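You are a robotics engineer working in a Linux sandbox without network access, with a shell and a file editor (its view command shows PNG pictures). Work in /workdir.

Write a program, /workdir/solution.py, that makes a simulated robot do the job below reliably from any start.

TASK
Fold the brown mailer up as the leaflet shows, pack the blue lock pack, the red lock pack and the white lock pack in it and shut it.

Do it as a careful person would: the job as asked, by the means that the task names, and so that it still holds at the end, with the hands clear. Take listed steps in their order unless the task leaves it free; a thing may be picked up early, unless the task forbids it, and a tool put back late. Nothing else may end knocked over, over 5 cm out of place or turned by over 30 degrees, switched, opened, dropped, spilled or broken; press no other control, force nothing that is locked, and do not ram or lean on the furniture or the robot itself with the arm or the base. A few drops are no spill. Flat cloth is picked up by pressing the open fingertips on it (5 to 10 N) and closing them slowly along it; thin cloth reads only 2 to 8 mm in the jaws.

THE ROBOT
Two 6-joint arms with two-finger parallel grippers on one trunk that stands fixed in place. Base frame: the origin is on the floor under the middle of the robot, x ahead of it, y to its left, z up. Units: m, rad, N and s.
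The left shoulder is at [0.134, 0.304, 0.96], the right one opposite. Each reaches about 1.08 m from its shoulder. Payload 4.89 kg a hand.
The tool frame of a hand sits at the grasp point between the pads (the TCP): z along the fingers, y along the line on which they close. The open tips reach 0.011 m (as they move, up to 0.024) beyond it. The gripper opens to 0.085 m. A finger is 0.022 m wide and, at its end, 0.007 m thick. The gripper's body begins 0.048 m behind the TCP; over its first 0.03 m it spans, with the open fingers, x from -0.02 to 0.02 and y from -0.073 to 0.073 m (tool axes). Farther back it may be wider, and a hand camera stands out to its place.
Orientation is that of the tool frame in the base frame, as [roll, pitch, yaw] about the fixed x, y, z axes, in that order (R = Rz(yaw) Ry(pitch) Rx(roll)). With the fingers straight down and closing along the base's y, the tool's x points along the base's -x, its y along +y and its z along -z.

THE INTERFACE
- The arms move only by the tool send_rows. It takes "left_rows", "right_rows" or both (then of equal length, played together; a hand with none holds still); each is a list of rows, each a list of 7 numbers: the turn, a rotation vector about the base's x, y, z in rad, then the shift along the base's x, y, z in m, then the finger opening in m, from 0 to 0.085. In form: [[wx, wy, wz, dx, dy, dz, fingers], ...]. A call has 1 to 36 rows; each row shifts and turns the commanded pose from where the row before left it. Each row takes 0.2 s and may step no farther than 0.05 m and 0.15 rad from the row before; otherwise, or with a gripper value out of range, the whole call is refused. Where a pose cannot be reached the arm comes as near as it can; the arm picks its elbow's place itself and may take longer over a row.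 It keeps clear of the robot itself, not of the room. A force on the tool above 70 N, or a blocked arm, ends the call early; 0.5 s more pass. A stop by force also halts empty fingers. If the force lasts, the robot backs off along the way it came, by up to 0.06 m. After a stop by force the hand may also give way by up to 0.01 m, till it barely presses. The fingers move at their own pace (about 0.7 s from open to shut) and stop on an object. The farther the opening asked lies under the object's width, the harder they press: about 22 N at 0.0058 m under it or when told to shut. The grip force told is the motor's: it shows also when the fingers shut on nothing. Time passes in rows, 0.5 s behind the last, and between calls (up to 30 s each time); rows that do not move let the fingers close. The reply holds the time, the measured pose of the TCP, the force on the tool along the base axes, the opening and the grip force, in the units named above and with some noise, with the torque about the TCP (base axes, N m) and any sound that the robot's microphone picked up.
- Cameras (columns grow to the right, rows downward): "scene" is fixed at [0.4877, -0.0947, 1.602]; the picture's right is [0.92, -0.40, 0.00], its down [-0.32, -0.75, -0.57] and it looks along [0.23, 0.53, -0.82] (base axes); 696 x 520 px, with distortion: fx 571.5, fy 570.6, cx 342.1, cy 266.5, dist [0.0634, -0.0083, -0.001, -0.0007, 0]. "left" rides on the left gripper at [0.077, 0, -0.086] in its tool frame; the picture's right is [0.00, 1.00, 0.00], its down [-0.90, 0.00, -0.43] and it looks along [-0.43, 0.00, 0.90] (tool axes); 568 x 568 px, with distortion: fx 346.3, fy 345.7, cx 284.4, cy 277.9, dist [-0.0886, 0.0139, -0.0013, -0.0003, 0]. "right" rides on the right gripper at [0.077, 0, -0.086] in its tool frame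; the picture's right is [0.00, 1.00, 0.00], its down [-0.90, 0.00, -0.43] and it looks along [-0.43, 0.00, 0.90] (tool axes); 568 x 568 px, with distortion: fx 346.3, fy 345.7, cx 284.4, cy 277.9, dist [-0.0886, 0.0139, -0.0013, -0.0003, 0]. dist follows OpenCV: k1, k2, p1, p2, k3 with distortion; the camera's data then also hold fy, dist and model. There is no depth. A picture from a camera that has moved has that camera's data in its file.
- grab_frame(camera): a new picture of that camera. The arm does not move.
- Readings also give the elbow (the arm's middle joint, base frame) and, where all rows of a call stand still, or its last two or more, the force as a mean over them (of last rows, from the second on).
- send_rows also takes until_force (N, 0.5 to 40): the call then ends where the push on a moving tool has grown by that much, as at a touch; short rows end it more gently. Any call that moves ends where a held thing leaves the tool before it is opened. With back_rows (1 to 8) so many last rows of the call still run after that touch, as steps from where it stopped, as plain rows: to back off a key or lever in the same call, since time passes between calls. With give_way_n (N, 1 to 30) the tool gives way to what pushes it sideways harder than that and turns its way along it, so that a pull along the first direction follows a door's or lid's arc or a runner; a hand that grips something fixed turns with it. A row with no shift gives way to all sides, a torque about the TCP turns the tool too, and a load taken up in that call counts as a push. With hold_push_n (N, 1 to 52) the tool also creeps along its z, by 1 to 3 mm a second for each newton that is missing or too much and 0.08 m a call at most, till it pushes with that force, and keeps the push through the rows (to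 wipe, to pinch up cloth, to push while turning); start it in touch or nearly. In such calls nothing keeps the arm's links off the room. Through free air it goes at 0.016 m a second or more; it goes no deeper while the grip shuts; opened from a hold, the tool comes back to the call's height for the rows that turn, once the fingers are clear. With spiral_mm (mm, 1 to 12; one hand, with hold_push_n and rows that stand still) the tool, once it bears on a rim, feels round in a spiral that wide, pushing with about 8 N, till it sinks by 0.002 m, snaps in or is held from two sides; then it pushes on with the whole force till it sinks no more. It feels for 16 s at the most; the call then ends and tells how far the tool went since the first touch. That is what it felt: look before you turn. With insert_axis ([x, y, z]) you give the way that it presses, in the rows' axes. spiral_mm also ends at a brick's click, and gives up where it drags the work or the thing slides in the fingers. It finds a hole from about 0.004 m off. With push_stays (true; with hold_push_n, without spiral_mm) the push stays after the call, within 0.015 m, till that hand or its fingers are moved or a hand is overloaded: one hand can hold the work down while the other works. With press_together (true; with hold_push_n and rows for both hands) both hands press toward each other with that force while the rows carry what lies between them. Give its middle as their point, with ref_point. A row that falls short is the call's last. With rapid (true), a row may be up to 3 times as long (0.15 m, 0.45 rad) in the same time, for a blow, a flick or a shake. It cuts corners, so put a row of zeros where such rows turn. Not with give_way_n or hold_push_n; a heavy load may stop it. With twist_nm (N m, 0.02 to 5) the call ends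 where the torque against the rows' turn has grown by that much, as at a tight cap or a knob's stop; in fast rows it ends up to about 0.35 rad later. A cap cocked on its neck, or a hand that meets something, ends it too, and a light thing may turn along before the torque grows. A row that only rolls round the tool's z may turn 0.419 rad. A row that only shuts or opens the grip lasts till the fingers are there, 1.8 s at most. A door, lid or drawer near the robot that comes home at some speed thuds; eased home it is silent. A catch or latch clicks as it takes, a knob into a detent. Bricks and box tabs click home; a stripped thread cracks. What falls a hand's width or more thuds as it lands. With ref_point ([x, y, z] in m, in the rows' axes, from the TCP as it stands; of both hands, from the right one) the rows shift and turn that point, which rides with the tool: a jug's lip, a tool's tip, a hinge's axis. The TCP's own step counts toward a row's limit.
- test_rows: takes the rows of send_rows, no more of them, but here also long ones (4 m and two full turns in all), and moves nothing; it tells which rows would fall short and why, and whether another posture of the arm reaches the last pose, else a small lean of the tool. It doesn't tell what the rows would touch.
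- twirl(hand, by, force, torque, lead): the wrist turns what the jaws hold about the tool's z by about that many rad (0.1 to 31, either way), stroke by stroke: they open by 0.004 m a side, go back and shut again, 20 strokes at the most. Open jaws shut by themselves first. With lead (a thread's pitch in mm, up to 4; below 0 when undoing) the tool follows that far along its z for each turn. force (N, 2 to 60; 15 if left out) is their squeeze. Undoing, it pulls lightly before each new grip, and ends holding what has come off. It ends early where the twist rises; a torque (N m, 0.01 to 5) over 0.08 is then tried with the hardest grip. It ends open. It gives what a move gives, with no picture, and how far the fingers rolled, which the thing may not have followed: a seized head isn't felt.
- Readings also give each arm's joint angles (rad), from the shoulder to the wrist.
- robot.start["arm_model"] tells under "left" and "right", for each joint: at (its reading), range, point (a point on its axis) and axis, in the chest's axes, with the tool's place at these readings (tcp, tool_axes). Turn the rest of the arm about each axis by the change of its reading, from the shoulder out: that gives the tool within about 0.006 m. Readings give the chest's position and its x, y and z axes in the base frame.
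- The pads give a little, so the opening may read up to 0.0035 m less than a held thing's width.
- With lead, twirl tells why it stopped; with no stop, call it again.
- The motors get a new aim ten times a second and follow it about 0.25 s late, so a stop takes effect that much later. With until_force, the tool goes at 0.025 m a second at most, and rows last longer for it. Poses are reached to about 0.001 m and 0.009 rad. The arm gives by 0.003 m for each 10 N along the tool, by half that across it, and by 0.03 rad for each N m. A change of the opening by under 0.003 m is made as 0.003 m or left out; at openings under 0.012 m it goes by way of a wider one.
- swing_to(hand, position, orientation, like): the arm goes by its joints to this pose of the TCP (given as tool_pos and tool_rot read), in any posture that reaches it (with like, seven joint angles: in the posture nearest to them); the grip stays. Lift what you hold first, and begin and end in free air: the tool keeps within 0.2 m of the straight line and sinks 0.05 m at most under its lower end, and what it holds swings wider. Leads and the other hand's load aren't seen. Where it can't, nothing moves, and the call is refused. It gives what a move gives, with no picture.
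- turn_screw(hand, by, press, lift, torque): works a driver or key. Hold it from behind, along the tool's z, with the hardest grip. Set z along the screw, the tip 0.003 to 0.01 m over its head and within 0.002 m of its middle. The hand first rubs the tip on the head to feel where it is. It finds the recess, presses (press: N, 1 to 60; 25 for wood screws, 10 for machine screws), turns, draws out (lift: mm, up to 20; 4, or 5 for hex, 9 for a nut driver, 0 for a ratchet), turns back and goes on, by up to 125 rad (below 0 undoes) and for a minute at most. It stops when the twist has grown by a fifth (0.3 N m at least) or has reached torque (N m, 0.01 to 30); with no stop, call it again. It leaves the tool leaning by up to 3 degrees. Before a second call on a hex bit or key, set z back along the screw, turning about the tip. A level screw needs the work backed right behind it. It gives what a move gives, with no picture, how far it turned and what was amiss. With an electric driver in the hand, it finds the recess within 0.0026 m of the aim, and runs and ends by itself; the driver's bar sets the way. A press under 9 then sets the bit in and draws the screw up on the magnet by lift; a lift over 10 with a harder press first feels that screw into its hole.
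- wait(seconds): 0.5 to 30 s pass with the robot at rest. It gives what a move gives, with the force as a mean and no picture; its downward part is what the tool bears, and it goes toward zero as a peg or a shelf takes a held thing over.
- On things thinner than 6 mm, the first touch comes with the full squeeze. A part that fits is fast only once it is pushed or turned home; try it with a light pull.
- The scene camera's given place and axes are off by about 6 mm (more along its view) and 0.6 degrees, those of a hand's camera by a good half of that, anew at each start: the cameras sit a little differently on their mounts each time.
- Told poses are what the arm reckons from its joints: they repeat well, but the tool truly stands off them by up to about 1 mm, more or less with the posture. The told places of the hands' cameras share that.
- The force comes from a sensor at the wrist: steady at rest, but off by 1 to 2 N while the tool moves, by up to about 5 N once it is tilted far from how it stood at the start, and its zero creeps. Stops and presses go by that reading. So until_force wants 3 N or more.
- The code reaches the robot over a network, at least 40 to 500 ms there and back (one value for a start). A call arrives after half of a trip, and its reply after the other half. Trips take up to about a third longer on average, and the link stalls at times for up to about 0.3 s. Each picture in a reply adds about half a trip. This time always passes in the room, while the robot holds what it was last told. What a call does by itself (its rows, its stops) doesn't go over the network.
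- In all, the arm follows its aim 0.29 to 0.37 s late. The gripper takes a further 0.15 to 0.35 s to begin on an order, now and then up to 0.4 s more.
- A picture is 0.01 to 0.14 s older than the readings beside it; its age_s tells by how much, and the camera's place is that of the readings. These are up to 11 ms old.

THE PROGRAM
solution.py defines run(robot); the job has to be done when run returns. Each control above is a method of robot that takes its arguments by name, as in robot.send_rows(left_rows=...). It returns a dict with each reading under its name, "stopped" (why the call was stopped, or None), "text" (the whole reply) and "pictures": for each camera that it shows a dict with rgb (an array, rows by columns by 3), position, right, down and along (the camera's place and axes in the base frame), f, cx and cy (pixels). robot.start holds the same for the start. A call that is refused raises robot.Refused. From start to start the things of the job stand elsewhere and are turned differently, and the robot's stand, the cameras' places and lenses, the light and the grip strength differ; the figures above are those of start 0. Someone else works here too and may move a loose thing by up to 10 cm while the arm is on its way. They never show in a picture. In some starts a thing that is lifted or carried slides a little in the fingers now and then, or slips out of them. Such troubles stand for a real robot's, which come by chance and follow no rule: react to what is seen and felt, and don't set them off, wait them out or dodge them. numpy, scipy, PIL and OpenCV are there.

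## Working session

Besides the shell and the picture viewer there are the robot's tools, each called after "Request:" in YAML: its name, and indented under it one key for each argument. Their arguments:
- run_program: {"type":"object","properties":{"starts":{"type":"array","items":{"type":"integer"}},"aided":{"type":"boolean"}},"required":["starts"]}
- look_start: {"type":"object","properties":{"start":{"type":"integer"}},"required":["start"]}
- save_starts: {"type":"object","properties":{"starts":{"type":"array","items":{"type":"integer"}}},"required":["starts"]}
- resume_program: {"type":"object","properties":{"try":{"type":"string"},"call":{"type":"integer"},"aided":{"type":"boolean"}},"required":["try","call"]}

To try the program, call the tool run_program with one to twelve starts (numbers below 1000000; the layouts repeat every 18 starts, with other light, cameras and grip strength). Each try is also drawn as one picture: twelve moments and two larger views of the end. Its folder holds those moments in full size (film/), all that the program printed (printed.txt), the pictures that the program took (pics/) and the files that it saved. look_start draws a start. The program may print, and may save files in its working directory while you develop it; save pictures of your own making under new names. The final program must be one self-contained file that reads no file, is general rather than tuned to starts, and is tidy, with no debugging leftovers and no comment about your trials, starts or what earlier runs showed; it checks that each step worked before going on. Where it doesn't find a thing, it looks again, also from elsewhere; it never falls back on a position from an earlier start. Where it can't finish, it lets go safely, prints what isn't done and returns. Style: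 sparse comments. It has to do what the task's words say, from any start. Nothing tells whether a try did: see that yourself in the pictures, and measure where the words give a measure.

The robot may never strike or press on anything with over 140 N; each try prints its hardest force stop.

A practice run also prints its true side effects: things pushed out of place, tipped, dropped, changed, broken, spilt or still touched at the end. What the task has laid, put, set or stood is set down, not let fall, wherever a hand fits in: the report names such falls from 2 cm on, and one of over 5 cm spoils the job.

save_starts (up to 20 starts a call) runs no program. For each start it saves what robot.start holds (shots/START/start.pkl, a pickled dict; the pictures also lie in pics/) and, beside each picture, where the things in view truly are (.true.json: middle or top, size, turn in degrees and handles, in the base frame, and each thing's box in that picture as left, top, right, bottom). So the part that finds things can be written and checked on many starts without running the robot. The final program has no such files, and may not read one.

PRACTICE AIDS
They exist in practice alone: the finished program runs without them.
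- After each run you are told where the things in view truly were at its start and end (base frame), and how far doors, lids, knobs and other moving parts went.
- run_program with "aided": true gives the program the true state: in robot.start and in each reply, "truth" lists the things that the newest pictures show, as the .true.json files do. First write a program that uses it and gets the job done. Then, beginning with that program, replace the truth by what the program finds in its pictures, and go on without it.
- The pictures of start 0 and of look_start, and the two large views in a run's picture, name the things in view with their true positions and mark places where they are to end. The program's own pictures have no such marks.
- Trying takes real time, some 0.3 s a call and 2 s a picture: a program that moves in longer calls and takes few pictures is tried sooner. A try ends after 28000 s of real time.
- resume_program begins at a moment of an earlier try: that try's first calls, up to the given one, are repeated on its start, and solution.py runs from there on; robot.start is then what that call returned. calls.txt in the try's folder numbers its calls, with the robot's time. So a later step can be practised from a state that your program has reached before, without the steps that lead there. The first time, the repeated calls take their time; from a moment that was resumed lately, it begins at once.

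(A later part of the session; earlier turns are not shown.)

```bash
cd /workdir/dev; cat model.py see.py fit.py packs.py
```

```text
BOARD = 3.0
WALL_Y, SIDE_X, EAR_X, WING_X, LID_Y, TUCK_Y = 46.4, 88.3, 85.0, 77.0, 93.4, 182.9


def blank_panels():
    """The flat blank: for each panel its parent, a point of its crease, the way it leaves the crease, its outline."""
    def both_halves(half):
        return half + [(-x, y) for x, y in half[::-1]]

    corner = [(52.5 + 20 * cos(a), 203 + 20 * sin(a)) for a in (0, 30, 60, 90)]
    notch = [(10, -92.5), (7, -85.4), (1, -82.5)]
    panels = {
        'base': (None, (0, 0), (0, 0), both_halves([(SIDE_X, -WALL_Y), (SIDE_X, WALL_Y)])),
        'front': ('base', (0, -WALL_Y), (0, -1), both_halves([(EAR_X, -WALL_Y), (EAR_X, -92.5)] + notch)),
        'back': ('base', (0, WALL_Y), (0, 1), both_halves([(EAR_X, WALL_Y), (EAR_X, LID_Y)])),
        'lid': ('back', (0, LID_Y), (0, 1), both_halves([(WING_X, LID_Y), (WING_X, TUCK_Y)])),
        'tuck': ('lid', (0, TUCK_Y), (0, 1), both_halves([(72.5, TUCK_Y)] + corner)),
    }
    ear = [(EAR_X, 48.5), (123.5, 48.5), (126.5, 51.5), (126.5, 76), (103, 91), (EAR_X, 91)]
    wing = [(WING_X, 96), (89, 100), (100, 110), (108, 122), (114.5, 136), (114.5, 163), (WING_X, 176)]
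    for s in (-1, 1):
        for name, parent, x, outline in (
                ('front ear', 'front', EAR_X, [(a, -b) for a, b in ear]),
                ('back ear', 'back', EAR_X, ear),
                ('wing', 'lid', WING_X, wing),
                ('outer', 'base', SIDE_X, [(SIDE_X, -48), (135.4, -48), (135.4, 48), (SIDE_X, 48)]),
                ('top', ('outer', s), 135.4, [(135.4, -44), (142, -44), (142, 44), (135.4, 44)]),
                ('inner', ('top', s), 142, [(142, -44), (186, -41), (186, 41), (142, 44)])):
            panels[name, s] = (parent, (s * x, 0), (s, 0), [(s * a, b) for a, b in outline])
    return panels


PANELS = blank_panels()


def folded(angles):
    """For each panel the turn and shift that take it from the flat blank to where these crease angles put it."""
    placed = {}
    for name, (parent, crease, out, _) in PANELS.items():
        if parent is None:
            placed[name] = np.eye(3), np.zeros(3)
            continue
        R, t = placed[parent]
        S, c = turn((out[1], -out[0], 0), angles.get(name, 0.0)), vec(*crease, 0.9)
        placed[name] = R @ S, t + R @ (c - S @ c)
    return placed


def panel_points(outline, spacing=12):
    poly = np.array(outline, np.float32)
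    xs, ys = (np.linspace(a, b, 2 + int((b - a) / spacing)) for a, b in zip(poly.min(0), poly.max(0)))
    inside = [(x, y) for x in xs for y in ys if cv2.pointPolygonTest(poly, (float(x), float(y)), True) > -0.5]
    return np.array([(x, y, BOARD / 2) for x, y in inside + outline])


SURFACE = {name: panel_points(panel[3]) for name, panel in PANELS.items()}


def surface(M, angles):
    return M.at(np.vstack([SURFACE[name] @ R.T + t for name, (R, t) in folded(angles).items()]))


OPEN_TRAY = {**dict.fromkeys(PANELS, 90.0), 'lid': -24.0, 'tuck': 55.0}
PACK_LENGTH, PACK_WIDTH, PACK_HEIGHT = 66.0, 34.0, 22.0


class Pack(Frame):
    """A pack that lies along y, flat or on its side."""

    def __init__(self, origin, yaw, width=PACK_WIDTH):
        super().__init__(origin, yaw)
        self.width, self.height = width, PACK_WIDTH + PACK_HEIGHT - width

    def top(self, inset=0.0):
        return self.at([(x, y, self.height - 1) for x in np.linspace(-1, 1, 4) * (self.width / 2 - inset)
                        for y in np.linspace(-1, 1, 13) * (PACK_LENGTH / 2 - inset)])

    def shifted(self, x, y, yaw):
        return Pack(self.at(x, y), self.yaw + yaw, self.width)


class View:
    """One picture with its camera."""

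    def __init__(self, picture, camera, mount, screens):
        self.picture, self.camera, self.mount, self.tinted = picture, camera, mount, None
        self.told = np.array([picture[k] for k in ('right', 'down', 'along')], float)
        self.eye = 1000 * np.array(picture['position'])
        centres, radii = screens
        apart = np.linalg.norm(centres - self.eye, axis=1) > radii + 5
        self.screens = centres[apart] - self.eye, radii[apart]
        self.rgb = np.asarray(picture['rgb'], np.float32)
        self.logs = np.log(cv2.GaussianBlur(self.rgb, (0, 0), 0.8) + 8)
        red, yellow = self.logs[..., 0] - self.logs[..., 1], self.logs[..., 1] - self.logs[..., 2]
        bare = (yellow > 0.52) & (yellow - 1.5 * red > 0.28) & (self.logs[..., 1] > 3.8)
        card = (yellow > 0.12) & (np.abs(red - 0.18) < 0.23) & (self.logs[..., 1] > 3.6) & ~bare
        self.bare, self.card = np.float32(bare), np.float32(card)
        channels = np.dstack([self.logs.mean(2), 3 * yellow, 3 * red])
        channels[..., 1:] = cv2.GaussianBlur(channels[..., 1:], (0, 0), 0.8)
        dx, dy = (cv2.Sobel(channels, -1, *order, scale=1 / 8) for order in ((1, 0), (0, 1)))
        self.tensor = cv2.GaussianBlur(np.dstack([dot(dx, dx), dot(dx, dy), dot(dy, dy)]), (0, 0), 0.8)
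        self.busy = 0.02 + 0.6 * cv2.GaussianBlur(np.sqrt(self.tensor[..., 0] + self.tensor[..., 2]), (0, 0), 7)
        self.free = np.zeros(bare.shape, np.uint8)
        self.free[4:-4, 4:-4] = 1
        for centre, radius in zip(*self.screens):
            ring = unit(np.cross(centre, [self.told[0] * cos(a) + self.told[1] * sin(a) for a in range(0, 360, 30)]))
            if centre @ self.told[2] > 10:
                outline = self.project(self.eye + centre + 1.05 * radius * ring)
                cv2.fillConvexPoly(self.free, cv2.convexHull(outline.astype(np.int32)), 0)

    def project(self, points, mount=None):
        mount = self.mount if mount is None else mount
        p = (points - self.eye) @ self.told.T
        p = p + np.cross(np.radians(mount[3:]), p) + mount[:3]
        z = np.maximum(p[..., 2], 1.0)
        x, y = np.clip(p[..., 0] / z, -1.3, 1.3), np.clip(p[..., 1] / z, -1.3, 1.3)
        k1, k2, p1, p2, k3 = self.picture['dist']
        r2 = x * x + y * y
        k = 1 + r2 * (k1 + r2 * (k2 + r2 * k3))
        return np.stack([self.picture['f'] * (x * k + 2 * p1 * x * y + p2 * (r2 + 2 * x * x)) + self.picture['cx'],
                         self.picture['fy'] * (y * k + p1 * (r2 + 2 * y * y) + 2 * p2 * x * y) + self.picture['cy']], -1)

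    def clear(self, uv):
        """Which pixels lie in the picture and show no part of the robot."""
        at = np.clip(uv, 0, np.array(self.free.shape[::-1]) - 1).astype(int)
        return self.free[at[..., 1], at[..., 0]] > 0

    def contrast(self, uv, way, steps, raw=False):
        """How strongly the picture changes along a way, at steps from each pixel; unless raw, against its surroundings."""
        xx, xy, yy = np.moveaxis(self.sample(self.tensor, uv[:, None] + steps[:, None] * way[:, None]), -1, 0)
        x, y = way[:, :1], way[:, 1:]
        strength = np.sqrt(np.maximum(xx * x * x + 2 * xy * x * y + yy * y * y, 1e-6))
        return strength if raw else strength / self.sample(self.busy, uv[:, None])

    def bare_at(self, points, margin=0):
        """For each of the points that are in sight, whether bare bench shows there and for so many pixels round it."""
        uv = self.project(points)
        bare = cv2.erode(self.bare, np.ones((2 * margin + 1,) * 2)) if margin else self.bare
        return (self.sample(bare, uv[None])[0] > 0.9)[self.clear(uv)]

    def tints(self):
        self.tinted = self.tinted or pack_tints(self)
        return self.tinted

    def sample(self, image, uv):
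        uv = uv.astype(np.float32)
        return cv2.remap(image, uv[..., 0], uv[..., 1], cv2.INTER_LINEAR, borderMode=cv2.BORDER_REPLICATE)


class Chart:
    """A square of the bench plane seen from above: where it is bare bench and where card."""

    def __init__(self, views, frame, half, cell):
        self.frame, self.cell = frame, cell
        self.n = int(half / cell)
        x, y = np.meshgrid(*[cell * np.arange(-self.n, self.n + 1.0)] * 2)
        self.points = frame.at(np.stack([x, y, 0 * x], -1))
        self.layers = []
        for view in views:
            uv = view.project(self.points)
            seen = view.clear(uv)
            self.layers.append((view, seen, *(seen & (view.sample(kind, uv) > 0.5) for kind in (view.bare, view.card))))

    def bare(self):
        """Cells that most of the views over them show as bare bench."""
        return 2 * sum(layer[2].astype(int) for layer in self.layers) > sum(layer[1].astype(int) for layer in self.layers)

    def seen(self):
        return np.any([layer[1] for layer in self.layers], 0)


def correlate(image, kernel):
    return cv2.matchTemplate(np.float32(image), np.float32(kernel), cv2.TM_CCORR)


def spot_mailer(views, middle, half, angles, yaws):
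    """The pose near the middle at which the mailer's outline best parts card from bare bench, and how well."""
    cell, n = 4.0, 75
    chart, best = Chart(views, Frame(middle, 0), half + n * cell, cell), (-1.0, None)
    shapes = [np.array([(x, y, BOARD) for x, y in PANELS[name][3]]) @ R.T + t for name, (R, t) in folded(angles).items()]
    for yaw in yaws:
        total = 0
        for view, _, bare, card in chart.layers:
            shadow = np.zeros((2 * n + 1, 2 * n + 1), np.uint8)
            for shape in shapes:
                p = Frame(middle, yaw).at(shape)
                p = view.eye + (p - view.eye) * ((view.eye[2] - middle[2]) / np.maximum(view.eye[2] - p[:, 2:], 50))
                cv2.fillPoly(shadow, [np.round((p - middle)[:, :2] / cell + n).astype(np.int32)], 1)
            ring = cv2.dilate(shadow, np.ones((9, 9))) - shadow
            rim = shadow - cv2.erode(shadow, np.ones((9, 9)))
            inside = (shadow / shadow.sum() + rim / rim.sum()) / 2
            total = total + correlate(bare, ring / ring.sum() - 1.5 * inside) + 0.6 * correlate(card, inside)
        _, score, _, at = cv2.minMaxLoc(total / (1.6 * len(views)))
        if score > best[0]:
            best = score, Frame(middle + cell * vec(at[0] + n - chart.n, at[1] + n - chart.n, 0), yaw)
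    return best


def bench_edge(views, near):
    """The frame on the bench's front edge, abreast of a point, with y into the bench."""
    chart = Chart(views, Frame(near, 0), 480, 2.0)
    bare = cv2.morphologyEx(chart.bare().astype(np.uint8), cv2.MORPH_OPEN, np.ones((3, 3)))
    inner = cv2.erode(chart.seen().astype(np.uint8), np.ones((7, 7))) > 0
    border = chart.points[(bare > cv2.erode(bare, np.ones((3, 3)))) & inner] - near
    solid = chart.points[cv2.erode(bare, np.ones((5, 5))) > 0][::20] - near
    if len(border) < 100 or len(solid) < 50:
        return None
    best = 0, 0.0, 0.0
    for a in bearing(near) + np.arange(-88, 88, 0.5):
        depth, front = border @ heading(a), np.percentile(solid @ heading(a), 0.5)
        for offset in front - np.arange(0, 16, 2):
            best = max(best, (np.count_nonzero(np.abs(depth - offset) < 2.5), a, offset))
    count, a, offset = best
    if count < 70:
        return None
    edge = Frame(near + offset * heading(a), a - 90)
    for width in (4, 2.5, 2.5):
        p = edge.local(border + near)
        p = p[np.abs(p[:, 1]) < width]
        slope, shift = np.polyfit(p[:, 0], p[:, 1], 1)
        edge = edge.sub(0, shift, math.degrees(slope))
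    return edge.sub(0, -1)


NAMES_OF = list(PANELS)
CREASES = NAMES_OF[1:]


def blank_map():
    """The flat blank on a grid of half millimetres: the number of the panel there, else -1."""
    grid = np.full((960, 960), -1, np.int16)
    for i, (_, _, _, outline) in enumerate(PANELS.values()):
        cv2.fillPoly(grid, [np.round(2 * np.array(outline) + 480).astype(np.int32)], i)
    return grid


BLANK = blank_map()


def panel_at(p):
    cell = np.clip(2 * p[..., :2] + 480.5, 0, 959).astype(int)
    return BLANK[cell[..., 1], cell[..., 0]]


def lineage(name):
    return [] if name is None else [name] + lineage(PANELS[name][0])


def blank_edges(spacing=5):
    """Points on the cuts and creases of the flat blank: place, outward way, panel and, at a crease, the panel beyond it."""
    rows = []
    for i, (name, (parent, _, _, outline)) in enumerate(PANELS.items()):
        corners = np.array([(x, y, BOARD / 2) for x, y in outline])
        for a, b in zip(corners, np.roll(corners, -1, 0)):
            out = unit(np.cross(b - a, UP)) * np.sign(cv2.contourArea(np.float32(outline), True))
            n = round(norm(b - a) / spacing)
            for p in a + np.outer((np.arange(n) + 0.5) / max(n, 1), b - a):
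                j = panel_at(p + 1.2 * out)
                if j < 0 or NAMES_OF[j] != parent:
                    rows.append((p, out, i, j if j >= 0 and PANELS[NAMES_OF[j]][0] == name else -1))
    return [np.array(column) for column in zip(*rows)]


EDGE, EDGE_OUT, EDGE_PANEL, EDGE_CHILD = blank_edges()
FACES = [p[np.all([panel_at(p + 4 * heading(a)) == i for a in (0, 90, 180, 270)], 0)] for i, p in enumerate(SURFACE.values())]
FACE, FACE_PANEL = np.vstack(FACES), np.repeat(np.arange(len(FACES)), [len(p) for p in FACES])
INSIDE = np.array([name == 'tuck' or name[0] in ('wing', 'front ear', 'back ear', 'inner') for name in PANELS])
MOVED_BY = {crease: np.array([crease in lineage(name) for name in PANELS]) for crease in CREASES}


def covered(angles):
    return angles.get('lid', 0) > 60


class Shape:
    """The mailer in one pose with its creases at given angles."""

    def __init__(self, M, angles):
        if covered(angles):
            angles = {**angles, 'tuck': min(102, 271 - angles['back'] - angles['lid'])}
        self.M, self.angles = M, angles
        R, t = map(np.array, zip(*folded(angles).values()))
        self.R, self.t = M.R @ R, M.at(t)

    def place(self, points, panels):
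        return dot(self.R[panels], points[:, None]) + self.t[panels]

    def hidden(self, eye, points, *own):
        """Which points lie behind a panel other than their own."""
        start = dot(self.R.transpose(0, 2, 1), (eye - self.t)[:, None])[:, None]
        way = (points - eye) @ self.R
        share = (BOARD / 2 - start[..., 2]) / np.where(np.abs(way[..., 2]) < 1e-6, 1e-6, way[..., 2])
        number = np.arange(len(self.R))[:, None]
        hit = (share > 0) & (share < 0.993) & (panel_at(start + share[..., None] * way) == number)
        return np.all([hit] + [number != panels for panels in own], 0).any(0)

    def outline(self, view, inside=True):
        """The edges that a view should show: their places, pixels, ways across and panels, and which of them are cuts."""
        points, R, child = self.place(EDGE, EDGE_PANEL), self.R[EDGE_PANEL], self.R[EDGE_CHILD]
        out, onward, normal = dot(R, EDGE_OUT[:, None]), dot(child, EDGE_OUT[:, None]), R[..., 2]
        ray, along, cut = unit(points - view.eye), np.cross(normal, out), EDGE_CHILD < 0
        across = unit(np.cross(along, ray))
        across *= np.where(dot(across, out) < 0, -1, 1)[:, None]
        corner = unit(normal + child[..., 2])
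        crease = np.where(dot(across, onward)[:, None] < 0, across, -1.2 * corner * np.sign(dot(corner, ray))[:, None])
        shown = (cut | (dot(out, onward) < 0.8)) & (np.abs(dot(along, ray)) < 0.95)
        shown &= ~self.hidden(view.eye, points, EDGE_PANEL, EDGE_CHILD)
        points = points + 1.2 * np.where(cut[:, None], normal * np.sign(dot(across, normal))[:, None], crease)
        uv, ahead, beside = view.project(np.stack([points, points + along, points + across]))
        way = unit((ahead - uv) @ np.array([[0, 1], [-1, 0]]))
        way *= np.sign(dot(way, beside - uv))[:, None]
        shown &= view.clear(uv) & (inside | ~INSIDE[EDGE_PANEL])
        return points[shown], uv[shown], way[shown], EDGE_PANEL[shown], cut[shown]

    def score(self, views):
        """Evidence for this shape: edges where it has them, and no bare bench where it has card."""
        total = 0.0
        for view in views:
            _, uv, way, _, cut = self.outline(view)
            if len(uv):
                strength = view.contrast(uv, way, vec(-1.5, 0, 1.5)).max(1)
                total += np.clip(np.log(strength), -0.7, 1.0) @ np.where(cut, 1.0, 0.4)
            total -= 2.5 * view.bare_at(self.place(FACE, FACE_PANEL)).sum()
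        return total

    def swing(self, crease, points, panels):
        """How the points move for each degree of a crease."""
        i, (_, hinge, out, _) = NAMES_OF.index(crease), PANELS[crease]
        axis, pivot = self.R[i] @ vec(out[1], -out[0], 0), self.R[i] @ vec(*hinge, BOARD / 2) + self.t[i]
        return np.radians(np.cross(axis, points - pivot)) * MOVED_BY[crease][panels, None]


def nearest_edges(view, uv, way, radius):
    """How many pixels along its way the picture's nearest edge lies from each point, and how far to trust it."""
    steps = np.linspace(-radius, radius, radius + min(radius, 8) + 5)
    profile = np.log(view.contrast(uv, way, steps, raw=True))
    peak = (profile[:, 1:-1] >= profile[:, :-2]) & (profile[:, 1:-1] > profile[:, 2:])
    best = np.argmax(profile[:, 1:-1] - 1.2 * (steps[1:-1] / radius) ** 2 - 9 * ~peak, 1)
    a, b, c = (profile[np.arange(len(uv)), best + k] for k in (0, 1, 2))
    between = np.clip((c - a) / np.maximum(4 * b - 2 * a - 2 * c, 1e-6), -0.5, 0.5)
    return steps[best + 1] + between * (steps[1] - steps[0]), np.clip(np.exp(b) / 0.25, 0, 1) * peak.any(1) * (b > np.log(0.04))


def settle(shape, views, free, radii, calibrate=False):
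    """Draws the shape's outline on to the nearest edges in the views; in calibrating, also the bench height and the mounts."""
    first, cameras = shape, sorted({view.camera for view in views}) if calibrate else []
    mounts = [next(view.mount for view in views if view.camera == camera) for camera in cameras]
    stiff = np.array([1e-3] * 3 + [1e-3 if calibrate else 1e6] + [0.01] * len(free) + [1, 1, 1, 80, 80, 80] * len(cameras))
    for radius in radii:
        rows, misses, weights = [], [], []
        for view in views:
            points, uv, way, panels, cut = shape.outline(view, not covered(shape.angles))
            if not len(uv):
                continue
            miss, trust = nearest_edges(view, uv, way, radius)
            misses.append(miss)
            weights.append(trust * np.where(cut, 1.0, 0.4))
            moves = [ALONG_X, heading(90), np.radians(np.cross(UP, points - shape.M.o)), UP]
            moves += [shape.swing(crease, points, panels) for crease in free]
            shifted = [view.project(points + move) for move in moves]
            for camera, step in itertools.product(cameras, np.eye(6)):
                shifted.append(view.project(points, view.mount + step) if camera == view.camera else uv)
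            rows.append(dot(np.array(shifted) - uv, way).T)
        if not rows:
            return shape, 0.0
        J, miss, weight = np.vstack(rows), np.concatenate(misses), np.concatenate(weights)
        drift = np.concatenate([np.zeros(4), [shape.angles.get(c, 0) - first.angles.get(c, 0) for c in free]] + mounts)
        change = np.zeros(J.shape[1])
        for scale in (radius / 2, radius / 3, radius / 4, radius / 4):
            w = weight / (1 + ((miss - J @ change) / max(scale, 0.7)) ** 2)
            change = np.linalg.solve(J.T * w @ J + np.diag(stiff), J.T * w @ miss - stiff * drift)
        for i, mount in enumerate(mounts):
            mount += change[4 + len(free) + 6 * i:][:6]
        angles = {**shape.angles, **{crease: float(shape.angles.get(crease, 0) + d) for crease, d in zip(free, change[4:])}}
        shape = Shape(Frame(shape.M.o + change[[0, 1, 3]], shape.M.yaw + change[2]), angles)
    return shape, float(np.mean((np.abs(miss - J @ change) < 1.5) & (weight > 0)))


SIDE_FORMS = [(a, 0, 0) for a in range(-10, 101, 10)] + [(90, 85, 93)] \
    + [(a, b, c) for a in range(30, 91, 10) for b, c in ((20, 20), (35, 40), (48, 62), (62, 85))]


def crease_trials(angles):
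    """Sets of other angles to try, from the base outwards; ears under a rolled side and flaps under the lid are left alone."""
    def each(crease, low, high):
        return [{crease: a} for a in range(low, high, 4)]

    tuck = angles.get('tuck', 0)
    yield [{'back': a, 'lid': b} for a in range(0, 105, 4) for b in {angles.get('lid', 0), -20 * a / 90}]
    yield each('front', 0, 112)
    yield [{'lid': a, 'tuck': b} for a in range(-60, 96, 3) for b in ({tuck, 50, 90} if tuck > 20 else {tuck})]
    for s in () if covered(angles) else (-1, 1):
        yield [dict(zip((('outer', s), ('top', s), ('inner', s)), form)) for form in SIDE_FORMS]
    for crease in in_sight(angles):
        if crease == 'tuck' or crease[0] in ('wing', 'front ear', 'back ear'):
            yield each(crease, -44, 124)


def in_sight(angles):
    """The creases whose angle the pictures can tell. The top of a side is too narrow for that."""
    creases = ['front', 'back', 'lid', ('outer', -1), ('outer', 1)]
    if not covered(angles):
        creases.append('tuck')
        for s in (-1, 1):
            creases += [('inner', s), ('wing', s)] + [('front ear', s), ('back ear', s)] * (angles.get(('inner', s), 0) < 75)
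    return creases


def refold(shape, views):
    """Changes each crease where the views clearly speak for it."""
    score = shape.score(views)
    for trials in crease_trials(shape.angles):
        shapes = [Shape(shape.M, {**shape.angles, **trial}) for trial in trials]
        scores = [other.score(views) for other in shapes]
        if max(scores) > score + 6:
            shape, score = shapes[np.argmax(scores)], max(scores)
    return shape


def track(views, guesses):
    """The shape near one of the guesses that fits the views best, and the share of its outline that they bear out."""
    starts, best = list(guesses), (None, 0.0)
    for guess in guesses:
        spotted = spot_mailer(views, guess.M.o, 48, guess.angles, guess.M.yaw + np.arange(-16, 17, 4))[1]
        starts += [settle(Shape(M, guess.angles), views, [], (14, 8, 5, 3))[0] for M in (guess.M, spotted)]
    starts.sort(key=lambda start: -start.score(views))
    for shape in starts[:1] + list(guesses) + starts[1:3]:
        for radii in ((10, 6, 4, 3), (5, 3, 2, 2)):
            shape = refold(shape, views)
            shape, quality = settle(shape, views, in_sight(shape.angles), radii)
        if quality >= best[1]:
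            best = shape, quality
        if quality > GOOD_FIT + 0.08:
            break
    return best


def ramp(x, zero, one):
    return np.clip((x - zero) / (one - zero), 0, 1)


def pack_tints(view):
    """For each pixel, how much it looks like each kind of lock; white also stands for the labels."""
    bench = view.logs[view.bare * view.free > 0]
    light = np.median(bench, 0) - vec(0.19, 0, -0.77) if len(bench) > 3000 else 5.11
    r, g, b = np.moveaxis(view.logs - light, -1, 0)
    plain, pale = ramp(g - b, 0.26, 0.1), ramp(g, -0.62, -0.4)
    red = plain * ramp(r - g - (g - b) / 2, 0.1, 0.22)
    blue = ramp(r - b, 0.08, -0.08) * (1 - pale) * ramp(g, -1.35, -1.05)
    filled = cv2.morphologyEx(np.float32(red), cv2.MORPH_CLOSE, np.ones((11, 11)))
    return {'red': filled, 'blue': np.float32(blue), 'white': np.float32(plain * pale * (1 - red))}


class PackFinder:
    """Finds the pack of one colour in some views, leaving out what the mailer hides."""

    def __init__(self, views, colour, shape, edge):
        self.views, self.shape, self.edge = views, shape, edge
        self.own = [view.tints()[colour] for view in views]
        self.like = [np.minimum(own + view.tints()['white'] * (colour != 'white'), 1) for own, view in zip(self.own, views)]

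    def shown(self, view, points):
        uv = view.project(points)
        return uv, view.clear(uv) & ~self.shape.hidden(view.eye, points)

    def top(self, P):
        """How many views show the pack's top, and how far it has the pack's colour and pattern."""
        points, sums = P.top(0.2 * P.width), np.zeros(4)
        for view, own, like in zip(self.views, self.own, self.like):
            uv, shown = self.shown(view, points)
            if shown.any():
                own, like, light = (view.sample(image, uv[None])[0][shown] for image in (own, like, view.logs))
                sums += shown.mean() * vec(1, own.mean(), like.mean(), light[:, 1].std())
        own, like, pattern = sums[1:] / max(sums[0], 0.01)
        return sums[0], ramp(min(like, 2.2 * own), 0.45, 0.85) * ramp(pattern, 0.02, 0.07)

    def rim(self, P, width):
        """How much more like the pack the pictures are just inside its outline than just outside."""
        corners = P.at([(a * (P.width / 2 - 1.8), b * 30.5, P.height - z) for a in (-1, 1) for b in (-1, 1) for z in (1.5, 5)])
        total, count, shares = 0.0, 4.0, np.linspace(0.06, 0.94, 8)[:, None, None]
        for view, like in zip(self.views, self.like):
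            ring = corners[cv2.convexHull(np.float32(view.project(corners)), returnPoints=False)[:, 0]]
            sides = np.roll(ring, -1, 0) - ring
            points, sides = (ring + shares * sides).reshape(-1, 3), np.tile(sides, (len(shares), 1))
            out = np.cross(sides, unit(points - view.eye))
            weight = np.linalg.norm(out, axis=1) / 32 * self.shown(view, points)[1]
            out = unit(out) * np.sign(dot(out, points - corners.mean(0)))[:, None]
            across = width * vec(-1, -0.6, -0.2, 0.2, 0.6, 1)[:, None] * out[:, None]
            values = view.sample(like, view.project(points[:, None] + across))
            total, count = total + weight @ values @ vec(1, 1, 1, -1, -1, -1) / 3, count + weight.sum()
        return total / count

    def refine(self, P):
        for step in (4, 2, 1, 0.5):
            width = max(2.5, 2 * step)
            best = self.rim(P, width)
            for _ in range(6):
                near = [P.shifted(*(k * step * move)) for k in (-1, 1) for move in np.diag([1, 1, 2])]
                scores = [self.rim(Q, width) for Q in near]
                if max(scores) <= best:
                    break
                P, best = near[np.argmax(scores)], max(scores)
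        return P

    def runs_on(self, P):
        """How far the pack's colour goes on beyond its ends, as a stripe's would."""
        beyond = P.at([[(x, k * y, z) for x in (-6, 0, 6) for y in (48, 55, 62) for k in (-1, 1)] for z in (P.height, 18)])
        return np.mean([view.sample(own, view.project(beyond)).min(0).mean() for view, own in zip(self.views, self.own)])

    def rate(self, P):
        seen, colour = self.top(P)
        return float(min(seen / 0.6, 1) * colour * self.rim(P, 9) * (1 - self.runs_on(P)))

    def candidates(self, middle, half):
        chart = Chart([], Frame(middle + (PACK_HEIGHT - 2) * UP, 0), half + 48, 3.0)
        own, like, count = np.zeros((3, *chart.points.shape[:2]), np.float32)
        for view, *maps in zip(self.views, self.own, self.like):
            uv = view.project(chart.points)
            shown = view.clear(uv) & (np.abs(self.edge.local(chart.points)[..., 1] - 200) < 230)
            own += view.sample(maps[0], uv) * shown
            like += view.sample(maps[1], uv) * shown
            count += shown
        own, like, scores = own / (count + 0.3), like / (count + 0.3), []
        grid = 3.0 * np.dstack([*np.meshgrid(*[np.arange(-16, 17)] * 2), np.zeros((33, 33))])
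        for yaw in range(0, 180, 15):
            beyond = (np.abs(grid @ turn(UP, yaw)) - (15, 31, 0))[..., :2].max(-1)
            inside, ring = (mask / mask.sum() for mask in (beyond < 0, (beyond > 4) & (beyond < 14)))
            scores.append(np.minimum(correlate(like, inside), 2.2 * correlate(own, inside)) * (1 - correlate(like, ring)))
        best, yaws = np.max(scores, 0), 15 * np.argmax(scores, 0)
        for _ in range(3):
            _, score, _, (x, y) = cv2.minMaxLoc(best)
            if score > 0.12:
                yield Pack(vec(*chart.points[y + 16, x + 16, :2], middle[2]), yaws[y, x])
            cv2.circle(best, (x, y), 9, 0, -1)

    def find(self, middle, half):
        """The best pack near the middle, flat or on its side, and how well it matches."""
        best = 0.0, None
        for P in self.candidates(middle, half):
            flat, on_side = (self.refine(Pack(P.o, P.yaw, width)) for width in (PACK_WIDTH, PACK_HEIGHT))
            score = max(self.rate(flat), self.rate(on_side) - 0.05)
            if score > best[0]:
                best = score, flat if self.rim(flat, 9) > self.rim(on_side, 9) - 0.05 else on_side
        return best
```

Request:
run_program:
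  starts: [144,145,146,147,148,149,150,151,152,153,154,155]

```text
start 144: the program ran to its end; ended at 1075 s after 453 calls; force stops 0; side effects: none; picture: runs/061_start144/film.png
truly, at the start (base frame, m): brown mailer middle [0.656, 0.376, 0.741], turned -103.0 degrees; blue lock pack middle [0.774, 0.618, 0.751], turned -153.0 degrees; brown mailer inside top [0.66, 0.376, 0.743], turned -103.0 degrees; red lock pack middle [0.704, 0.088, 0.751], turned 175.0 degrees; white lock pack middle [0.865, 0.224, 0.751], turned -52.0 degrees; brown mailer front wall middle [0.588, 0.392, 0.741], turned to 0.0 degrees (shut 90.0, open 0.0); brown mailer left front ear middle [0.612, 0.493, 0.741], turned to -0.0 degrees (shut 90.0, open 0.0); brown mailer right front ear middle [0.566, 0.289, 0.741], turned to -0.0 degrees (shut 90.0, open 0.0); black rotor middle [0.667, -0.035, 0.749], turned -78.0 degrees; brown mailer left outer wall middle [0.68, 0.486, 0.741], turned to -0.0 degrees (shut 90.0, open 0.0); brown mailer left wall top middle [0.686, 0.512, 0.741], turned to -0.0 degrees (shut 90.0, open 0.0); brown mailer right outer wall middle [0.632, 0.267, 0.741], turned to -0.0 degrees (shut 90.0, open 0.0); brown mailer left inner wall middle [0.692, 0.537, 0.741], turned to 0.0 degrees (shut 90.0, open 0.0); brown mailer right wall top middle [0.626, 0.241, 0.741], turned to 0.0 degrees (shut 90.0, open 0.0); white baffle ring middle [0.677, -0.17, 0.746], turned -90.0 degrees; brown mailer right inner wall middle [0.62, 0.215, 0.741], turned to 0.0 degrees (shut 90.0, open 0.0)
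truly, at the end (base frame, m): brown mailer middle [0.639, 0.358, 0.741], turned -90.0 degrees; brown mailer right wall top middle [0.64, 0.273, 0.788], turned to 93.8 degrees (shut 90.0, open 0.0); brown mailer left wall top middle [0.639, 0.444, 0.788], turned to 94.5 degrees (shut 90.0, open 0.0); brown mailer lid middle [0.64, 0.359, 0.786], turned to 91.5 degrees (shut 90.0, open 0.0); brown mailer left lid wing middle [0.639, 0.434, 0.77], turned to 93.6 degrees (shut 90.0, open 0.0); brown mailer right lid wing middle [0.641, 0.283, 0.77], turned to 93.8 degrees (shut 90.0, open 0.0); brown mailer right inner wall middle [0.64, 0.277, 0.765], turned to 85.3 degrees (shut 90.0, open 0.0); brown mailer left inner wall middle [0.639, 0.44, 0.765], turned to 84.6 degrees (shut 90.0, open 0.0); brown mailer right outer wall middle [0.64, 0.27, 0.765], turned to 89.4 degrees (shut 90.0, open 0.0); brown mailer left outer wall middle [0.639, 0.447, 0.765], turned to 89.4 degrees (shut 90.0, open 0.0); brown mailer right front ear middle [0.613, 0.273, 0.764], turned to 89.3 degrees (shut 90.0, open 0.0); brown mailer left front ear middle [0.612, 0.443, 0.764], turned to 89.3 degrees (shut 90.0, open 0.0); brown mailer front wall middle [0.592, 0.358, 0.765], turned to 89.3 degrees (shut 90.0, open 0.0); brown mailer tuck flap middle [0.596, 0.358, 0.764], turned to 87.9 degrees (shut 90.0, open 0.0); brown mailer back wall middle [0.685, 0.359, 0.765], turned to 91.1 degrees (shut 90.0, open 0.0); black rotor middle [0.667, -0.035, 0.749], turned -78.0 degrees
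truly, parts that move: brown mailer front wall turns from 90 (shut) to 0 (open) degrees: 0 at the start, 0 to 157.5 on the way, 89.3 at the end; brown mailer left front ear turns from 90 (shut) to 0 (open) degrees: -0 at the start, -68.4 to 158.5 on the way, 89.3 at the end; brown mailer right front ear turns from 90 (shut) to 0 (open) degrees: -0 at the start, -68.4 to 160.3 on the way, 89.3 at the end; brown mailer left outer wall turns from 90 (shut) to 0 (open) degrees: -0 at the start, -0.1 to 90.6 on the way, 89.4 at the end; brown mailer left wall top turns from 90 (shut) to 0 (open) degrees: -0 at the start, -0 to 99.5 on the way, 94.5 at the end; brown mailer right outer wall turns from 90 (shut) to 0 (open) degrees: -0 at the start, -0 to 90.8 on the way, 89.4 at the end; brown mailer left inner wall turns from 90 (shut) to 0 (open) degrees: 0 at the start, 0 to 109.6 on the way, 84.6 at the end; brown mailer right wall top turns from 90 (shut) to 0 (open) degrees: 0 at the start, 0 to 96.9 on the way, 93.8 at the end
The mailer is folded, packed and shut.

start 145: the program ran to its end; ended at 1229 s after 523 calls; force stops 0; side effects: none; picture: runs/061_start145/film.png
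truly, at the start (base frame, m): brown mailer middle [0.859, -0.258, 0.741], turned 45.0 degrees; blue lock pack middle [1.023, -0.069, 0.751], turned 84.0 degrees; brown mailer inside top [0.856, -0.255, 0.743], turned 45.0 degrees; red lock pack middle [0.593, -0.337, 0.751], turned -80.0 degrees; white lock pack middle [0.616, -0.461, 0.751], turned -163.0 degrees; black rotor middle [0.447, -0.496, 0.749], turned -123.0 degrees; round metal liner middle [0.532, -0.595, 0.748], turned -135.0 degrees; brown mailer left inner wall middle [0.742, -0.374, 0.741], turned to 0.0 degrees (shut 90.0, open 0.0); brown mailer left lid wing middle [0.695, -0.225, 0.741], turned to 0.0 degrees (shut 90.0, open 0.0); brown mailer left back ear middle [0.737, -0.283, 0.741], turned to 0.0 degrees (shut 90.0, open 0.0); brown mailer left wall top middle [0.761, -0.356, 0.741], turned to -0.0 degrees (shut 90.0, open 0.0); white baffle ring middle [0.359, -0.599, 0.746], turned -135.0 degrees; brown mailer left outer wall middle [0.78, -0.337, 0.741], turned to -0.0 degrees (shut 90.0, open 0.0); clear drum middle [0.45, -0.719, 0.78], turned -135.0 degrees; brown mailer left front ear middle [0.833, -0.38, 0.741], turned to -0.0 degrees (shut 90.0, open 0.0); brown mailer tuck flap middle [0.717, -0.113, 0.741], turned to -0.0 degrees (shut 90.0, open 0.0)
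truly, at the end (base frame, m): brown mailer middle [0.733, -0.19, 0.741], turned -122.0 degrees; brown mailer inside top [0.736, -0.192, 0.743], turned -122.0 degrees; brown mailer left wall top middle [0.777, -0.117, 0.788], turned to 94.0 degrees (shut 90.0, open 0.0); brown mailer right wall top middle [0.688, -0.263, 0.788], turned to 93.9 degrees (shut 90.0, open 0.0); brown mailer lid middle [0.733, -0.19, 0.786], turned to 91.5 degrees (shut 90.0, open 0.0); brown mailer left lid wing middle [0.773, -0.126, 0.77], turned to 94.8 degrees (shut 90.0, open 0.0); brown mailer left outer wall middle [0.779, -0.115, 0.765], turned to 89.4 degrees (shut 90.0, open 0.0); brown mailer left inner wall middle [0.775, -0.121, 0.765], turned to 85.1 degrees (shut 90.0, open 0.0); brown mailer right lid wing middle [0.694, -0.254, 0.77], turned to 96.6 degrees (shut 90.0, open 0.0); brown mailer right front ear middle [0.665, -0.248, 0.764], turned to 89.3 degrees (shut 90.0, open 0.0); brown mailer right inner wall middle [0.69, -0.259, 0.765], turned to 85.2 degrees (shut 90.0, open 0.0); brown mailer right outer wall middle [0.686, -0.266, 0.765], turned to 89.4 degrees (shut 90.0, open 0.0); brown mailer front wall middle [0.693, -0.166, 0.765], turned to 89.3 degrees (shut 90.0, open 0.0); brown mailer tuck flap middle [0.695, -0.167, 0.764], turned to 87.9 degrees (shut 90.0, open 0.0); brown mailer back wall middle [0.772, -0.214, 0.765], turned to 91.2 degrees (shut 90.0, open 0.0); pivot pin middle [1.104, 0.073, 0.77], turned 45.0 degrees
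truly, parts that move: brown mailer left inner wall turns from 90 (shut) to 0 (open) degrees: 0 at the start, 0 to 108.7 on the way, 85.1 at the end; brown mailer left lid wing turns from 90 (shut) to 0 (open) degrees: 0 at the start, 0 to 160.7 on the way, 94.8 at the end; brown mailer left back ear turns from 90 (shut) to 0 (open) degrees: 0 at the start, -64.1 to 159.4 on the way, 89.3 at the end; brown mailer left wall top turns from 90 (shut) to 0 (open) degrees: -0 at the start, -0 to 99.6 on the way, 94 at the end; brown mailer left outer wall turns from 90 (shut) to 0 (open) degrees: -0 at the start, -0.2 to 90.7 on the way, 89.4 at the end; brown mailer left front ear turns from 90 (shut) to 0 (open) degrees: -0 at the start, -51.6 to 158.2 on the way, 89.4 at the end; brown mailer tuck flap turns from 90 (shut) to 0 (open) degrees: -0 at the start, -1.2 to 115.5 on the way, 87.9 at the end; brown mailer lid turns from 90 (shut) to 0 (open) degrees: -0 at the start, -43.7 to 91.5 on the way, 91.5 at the end
pack the blue lock pack: the blue pack is not in the fingers
The mailer is folded, packed and shut.

start 146: the program ran to its end; ended at 1216 s after 475 calls; force stops 0; side effects: none; picture: runs/061_start146/film.png
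truly, at the start (base frame, m): brown mailer middle [0.718, 0.323, 0.741], turned -89.0 degrees; blue lock pack middle [0.888, 0.533, 0.751], turned 10.0 degrees; brown mailer inside top [0.722, 0.323, 0.743], turned -89.0 degrees; red lock pack middle [0.863, 0.027, 0.751], turned -157.0 degrees; white lock pack middle [0.794, 0.117, 0.751], turned 163.0 degrees; black rotor middle [0.667, -0.085, 0.749], turned -78.0 degrees; brown mailer left front ear middle [0.647, 0.426, 0.741], turned to -0.0 degrees (shut 90.0, open 0.0); brown mailer front wall middle [0.648, 0.322, 0.741], turned to 0.0 degrees (shut 90.0, open 0.0); white baffle ring middle [0.677, -0.22, 0.746], turned -90.0 degrees; brown mailer left outer wall middle [0.716, 0.435, 0.741], turned to -0.0 degrees (shut 90.0, open 0.0); brown mailer left wall top middle [0.715, 0.462, 0.741], turned to 0.0 degrees (shut 90.0, open 0.0); brown mailer left inner wall middle [0.715, 0.488, 0.741], turned to 0.0 degrees (shut 90.0, open 0.0); brown mailer right front ear middle [0.651, 0.217, 0.741], turned to -0.0 degrees (shut 90.0, open 0.0); round metal liner middle [0.797, -0.095, 0.748], turned -90.0 degrees; brown mailer right inner wall middle [0.72, 0.158, 0.741], turned to 0.0 degrees (shut 90.0, open 0.0); clear drum middle [0.827, -0.24, 0.78], turned -90.0 degrees
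truly, at the end (base frame, m): brown mailer middle [0.635, 0.327, 0.741], turned -89.0 degrees; brown mailer inside top [0.639, 0.327, 0.743], turned -89.0 degrees; brown mailer right wall top middle [0.637, 0.242, 0.788], turned to 93.8 degrees (shut 90.0, open 0.0); brown mailer left wall top middle [0.633, 0.413, 0.788], turned to 94.4 degrees (shut 90.0, open 0.0); brown mailer lid middle [0.635, 0.327, 0.786], turned to 91.5 degrees (shut 90.0, open 0.0); brown mailer left lid wing middle [0.634, 0.403, 0.77], turned to 95.4 degrees (shut 90.0, open 0.0); brown mailer right lid wing middle [0.637, 0.252, 0.77], turned to 94.5 degrees (shut 90.0, open 0.0); brown mailer right inner wall middle [0.637, 0.246, 0.765], turned to 85.3 degrees (shut 90.0, open 0.0); brown mailer left inner wall middle [0.633, 0.409, 0.765], turned to 84.7 degrees (shut 90.0, open 0.0); brown mailer right outer wall middle [0.637, 0.239, 0.765], turned to 89.4 degrees (shut 90.0, open 0.0); brown mailer left outer wall middle [0.633, 0.416, 0.765], turned to 89.4 degrees (shut 90.0, open 0.0); brown mailer right front ear middle [0.61, 0.242, 0.764], turned to 89.5 degrees (shut 90.0, open 0.0); brown mailer left front ear middle [0.606, 0.412, 0.764], turned to 89.4 degrees (shut 90.0, open 0.0); brown mailer front wall middle [0.588, 0.326, 0.765], turned to 89.3 degrees (shut 90.0, open 0.0); brown mailer tuck flap middle [0.591, 0.326, 0.764], turned to 88.0 degrees (shut 90.0, open 0.0); brown mailer back wall middle [0.681, 0.328, 0.765], turned to 91.2 degrees (shut 90.0, open 0.0)
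truly, parts that move: brown mailer left front ear turns from 90 (shut) to 0 (open) degrees: -0 at the start, -59.2 to 160.9 on the way, 89.4 at the end; brown mailer front wall turns from 90 (shut) to 0 (open) degrees: 0 at the start, 0 to 154.5 on the way, 89.3 at the end; brown mailer left outer wall turns from 90 (shut) to 0 (open) degrees: -0 at the start, -0.1 to 90.7 on the way, 89.4 at the end; brown mailer left wall top turns from 90 (shut) to 0 (open) degrees: 0 at the start, 0 to 99.3 on the way, 94.4 at the end; brown mailer left inner wall turns from 90 (shut) to 0 (open) degrees: 0 at the start, 0 to 109.3 on the way, 84.7 at the end; brown mailer right front ear turns from 90 (shut) to 0 (open) degrees: -0 at the start, -59.2 to 103.6 on the way, 89.5 at the end; brown mailer right inner wall turns from 90 (shut) to 0 (open) degrees: 0 at the start, 0 to 102.1 on the way, 85.3 at the end; brown mailer right wall top turns from 90 (shut) to 0 (open) degrees: 0 at the start, 0 to 95.2 on the way, 93.8 at the end
pack the red lock pack: the left hand was stopped on its way: stopped in row 5 (left hand): the held thing left the tool; the commanded pose is now the measured one
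The mailer is folded, packed and shut.

start 147: the program ran to its end; ended at 1282 s after 531 calls; force stops 0; side effects: none; picture: runs/061_start147/film.png
truly, at the start (base frame, m): brown mailer middle [0.685, 0.381, 0.741], turned -106.0 degrees; blue lock pack middle [0.686, 0.636, 0.751], turned 92.0 degrees; brown mailer inside top [0.689, 0.38, 0.743], turned -106.0 degrees; red lock pack middle [0.858, 0.132, 0.751], turned 82.0 degrees; white lock pack middle [0.734, 0.122, 0.751], turned -166.0 degrees; brown mailer left front ear middle [0.647, 0.5, 0.741], turned to -0.0 degrees (shut 90.0, open 0.0); brown mailer front wall middle [0.618, 0.4, 0.741], turned to 0.0 degrees (shut 90.0, open 0.0); spring separator base middle [0.825, -0.37, 0.815], turned -90.0 degrees; brown mailer left outer wall middle [0.715, 0.489, 0.741], turned to -0.0 degrees (shut 90.0, open 0.0); brown mailer right front ear middle [0.591, 0.299, 0.741], turned to -0.0 degrees (shut 90.0, open 0.0); brown mailer left wall top middle [0.722, 0.514, 0.741], turned to 0.0 degrees (shut 90.0, open 0.0); white top plate middle [0.855, -0.575, 0.752], turned -93.0 degrees; brown mailer left inner wall middle [0.729, 0.54, 0.741], turned to 0.0 degrees (shut 90.0, open 0.0); brown mailer right outer wall middle [0.655, 0.273, 0.741], turned to -0.0 degrees (shut 90.0, open 0.0); brown mailer left back ear middle [0.779, 0.463, 0.741], turned to 0.0 degrees (shut 90.0, open 0.0); brown mailer back wall middle [0.752, 0.362, 0.741], turned to -0.0 degrees (shut 90.0, open 0.0)
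truly, at the end (base frame, m): brown mailer middle [0.636, 0.356, 0.741], turned -88.0 degrees; brown mailer inside top [0.64, 0.356, 0.743], turned -88.0 degrees; brown mailer left wall top middle [0.633, 0.441, 0.788], turned to 94.2 degrees (shut 90.0, open 0.0); brown mailer right wall top middle [0.639, 0.27, 0.788], turned to 93.8 degrees (shut 90.0, open 0.0); brown mailer lid middle [0.636, 0.356, 0.786], turned to 91.5 degrees (shut 90.0, open 0.0); brown mailer left lid wing middle [0.634, 0.43, 0.77], turned to 98.2 degrees (shut 90.0, open 0.0); brown mailer right lid wing middle [0.639, 0.28, 0.77], turned to 94.5 degrees (shut 90.0, open 0.0); brown mailer left inner wall middle [0.633, 0.437, 0.765], turned to 84.9 degrees (shut 90.0, open 0.0); brown mailer right inner wall middle [0.638, 0.274, 0.765], turned to 85.3 degrees (shut 90.0, open 0.0); brown mailer left outer wall middle [0.633, 0.444, 0.765], turned to 89.4 degrees (shut 90.0, open 0.0); brown mailer right outer wall middle [0.639, 0.267, 0.765], turned to 89.4 degrees (shut 90.0, open 0.0); brown mailer right front ear middle [0.611, 0.27, 0.764], turned to 89.4 degrees (shut 90.0, open 0.0); brown mailer left front ear middle [0.606, 0.44, 0.764], turned to 89.3 degrees (shut 90.0, open 0.0); brown mailer front wall middle [0.589, 0.354, 0.765], turned to 89.3 degrees (shut 90.0, open 0.0); brown mailer tuck flap middle [0.592, 0.354, 0.764], turned to 87.9 degrees (shut 90.0, open 0.0); brown mailer back wall middle [0.682, 0.357, 0.765], turned to 91.1 degrees (shut 90.0, open 0.0)
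truly, parts that move: brown mailer left front ear turns from 90 (shut) to 0 (open) degrees: -0 at the start, -56.7 to 156 on the way, 89.3 at the end; brown mailer front wall turns from 90 (shut) to 0 (open) degrees: 0 at the start, 0 to 153.8 on the way, 89.3 at the end; brown mailer left outer wall turns from 90 (shut) to 0 (open) degrees: -0 at the start, -0.1 to 90.6 on the way, 89.4 at the end; brown mailer right front ear turns from 90 (shut) to 0 (open) degrees: -0 at the start, -56.7 to 159.7 on the way, 89.4 at the end; brown mailer left wall top turns from 90 (shut) to 0 (open) degrees: 0 at the start, 0 to 99.4 on the way, 94.2 at the end; brown mailer left inner wall turns from 90 (shut) to 0 (open) degrees: 0 at the start, 0 to 109 on the way, 84.9 at the end; brown mailer right outer wall turns from 90 (shut) to 0 (open) degrees: -0 at the start, -0 to 92 on the way, 89.4 at the end; brown mailer left back ear turns from 90 (shut) to 0 (open) degrees: 0 at the start, -57.1 to 159.8 on the way, 89.4 at the end
pack the white lock pack: the left hand was stopped on its way: stopped in row 5 (left hand): the held thing left the tool; the commanded pose is now the measured one
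The mailer is folded, packed and shut.

start 148: the program ran to its end; ended at 1112 s after 467 calls; force stops 0; side effects: none; picture: runs/061_start148/film.png
truly, at the start (base frame, m): brown mailer middle [0.749, 0.363, 0.741], turned 129.0 degrees; blue lock pack middle [0.835, 0.676, 0.751], turned 10.0 degrees; brown mailer inside top [0.746, 0.361, 0.743], turned 129.0 degrees; red lock pack middle [0.79, 0.009, 0.751], turned 37.0 degrees; white lock pack middle [0.752, 0.118, 0.751], turned 116.0 degrees; brown mailer right inner wall middle [0.645, 0.492, 0.741], turned to 0.0 degrees (shut 90.0, open 0.0); brown mailer right wall top middle [0.662, 0.472, 0.741], turned to 0.0 degrees (shut 90.0, open 0.0); brown mailer right outer wall middle [0.679, 0.451, 0.741], turned to -0.0 degrees (shut 90.0, open 0.0); black rotor middle [0.667, -0.085, 0.749], turned -78.0 degrees; brown mailer right back ear middle [0.63, 0.402, 0.741], turned to 0.0 degrees (shut 90.0, open 0.0); brown mailer right front ear middle [0.737, 0.488, 0.741], turned to -0.0 degrees (shut 90.0, open 0.0); brown mailer right lid wing middle [0.582, 0.349, 0.741], turned to 0.0 degrees (shut 90.0, open 0.0); brown mailer tuck flap middle [0.59, 0.236, 0.741], turned to -0.0 degrees (shut 90.0, open 0.0); pivot pin middle [0.729, 0.782, 0.77], turned 90.0 degrees; brown mailer left lid wing middle [0.699, 0.203, 0.741], turned to 0.0 degrees (shut 90.0, open 0.0); steel press lever middle [0.649, 0.832, 0.755], turned -172.0 degrees
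truly, at the end (base frame, m): brown mailer middle [0.636, 0.372, 0.741], turned -95.0 degrees; brown mailer right wall top middle [0.63, 0.287, 0.788], turned to 93.8 degrees (shut 90.0, open 0.0); brown mailer left wall top middle [0.643, 0.457, 0.788], turned to 94.5 degrees (shut 90.0, open 0.0); brown mailer lid middle [0.638, 0.372, 0.789], turned to 89.9 degrees (shut 90.0, open 0.0); brown mailer right lid wing middle [0.631, 0.297, 0.772], turned to 94.9 degrees (shut 90.0, open 0.0); brown mailer left lid wing middle [0.643, 0.446, 0.773], turned to 99.9 degrees (shut 90.0, open 0.0); brown mailer right outer wall middle [0.629, 0.284, 0.765], turned to 89.4 degrees (shut 90.0, open 0.0); brown mailer right inner wall middle [0.63, 0.291, 0.765], turned to 85.3 degrees (shut 90.0, open 0.0); brown mailer left inner wall middle [0.643, 0.453, 0.765], turned to 84.7 degrees (shut 90.0, open 0.0); brown mailer left front ear middle [0.616, 0.459, 0.764], turned to 89.4 degrees (shut 90.0, open 0.0); brown mailer left outer wall middle [0.643, 0.461, 0.765], turned to 89.4 degrees (shut 90.0, open 0.0); brown mailer tuck flap middle [0.593, 0.376, 0.769], turned to 89.4 degrees (shut 90.0, open 0.0); brown mailer front wall middle [0.59, 0.376, 0.765], turned to 89.8 degrees (shut 90.0, open 0.0); brown mailer back wall middle [0.683, 0.369, 0.765], turned to 89.7 degrees (shut 90.0, open 0.0); pivot pin middle [0.729, 0.782, 0.77], turned 90.0 degrees; red lever ball middle [0.782, 0.78, 0.773], turned 90.0 degrees
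truly, parts that move: brown mailer right inner wall turns from 90 (shut) to 0 (open) degrees: 0 at the start, 0 to 103.5 on the way, 85.3 at the end; brown mailer right wall top turns from 90 (shut) to 0 (open) degrees: 0 at the start, 0 to 94 on the way, 93.8 at the end; brown mailer right outer wall turns from 90 (shut) to 0 (open) degrees: -0 at the start, -0 to 91.7 on the way, 89.4 at the end; brown mailer right back ear turns from 90 (shut) to 0 (open) degrees: 0 at the start, -63.4 to 159.7 on the way, 90 at the end; brown mailer right front ear turns from 90 (shut) to 0 (open) degrees: -0 at the start, -58.2 to 161.2 on the way, 90 at the end; brown mailer right lid wing turns from 90 (shut) to 0 (open) degrees: 0 at the start, 0 to 161.3 on the way, 94.9 at the end; brown mailer tuck flap turns from 90 (shut) to 0 (open) degrees: -0 at the start, -1.1 to 115.3 on the way, 89.4 at the end; brown mailer left lid wing turns from 90 (shut) to 0 (open) degrees: 0 at the start, 0 to 168.9 on the way, 99.9 at the end
pack the white lock pack: the white pack is not in the fingers
The mailer is folded, packed and shut.

start 149: the program ran to its end; ended at 1162 s after 488 calls; force stops 0; side effects: none; picture: runs/061_start149/film.png
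truly, at the start (base frame, m): brown mailer middle [0.72, 0.39, 0.741], turned -77.0 degrees; blue lock pack middle [0.803, 0.596, 0.751], turned 151.0 degrees; brown mailer inside top [0.724, 0.391, 0.743], turned -77.0 degrees; red lock pack middle [0.691, 0.117, 0.751], turned -94.0 degrees; white lock pack middle [0.862, 0.104, 0.751], turned 145.0 degrees; brown mailer left front ear middle [0.629, 0.476, 0.741], turned to -0.0 degrees (shut 90.0, open 0.0); brown mailer front wall middle [0.652, 0.374, 0.741], turned to 0.0 degrees (shut 90.0, open 0.0); black rotor middle [0.667, -0.085, 0.749], turned -78.0 degrees; brown mailer left outer wall middle [0.694, 0.499, 0.741], turned to -0.0 degrees (shut 90.0, open 0.0); brown mailer right front ear middle [0.677, 0.272, 0.741], turned to -0.0 degrees (shut 90.0, open 0.0); brown mailer left wall top middle [0.688, 0.525, 0.741], turned to 0.0 degrees (shut 90.0, open 0.0); brown mailer left inner wall middle [0.682, 0.55, 0.741], turned to 0.0 degrees (shut 90.0, open 0.0); white baffle ring middle [0.677, -0.22, 0.746], turned -90.0 degrees; round metal liner middle [0.797, -0.095, 0.748], turned -90.0 degrees; brown mailer right outer wall middle [0.746, 0.281, 0.741], turned to -0.0 degrees (shut 90.0, open 0.0); brown mailer left back ear middle [0.763, 0.507, 0.741], turned to 0.0 degrees (shut 90.0, open 0.0)
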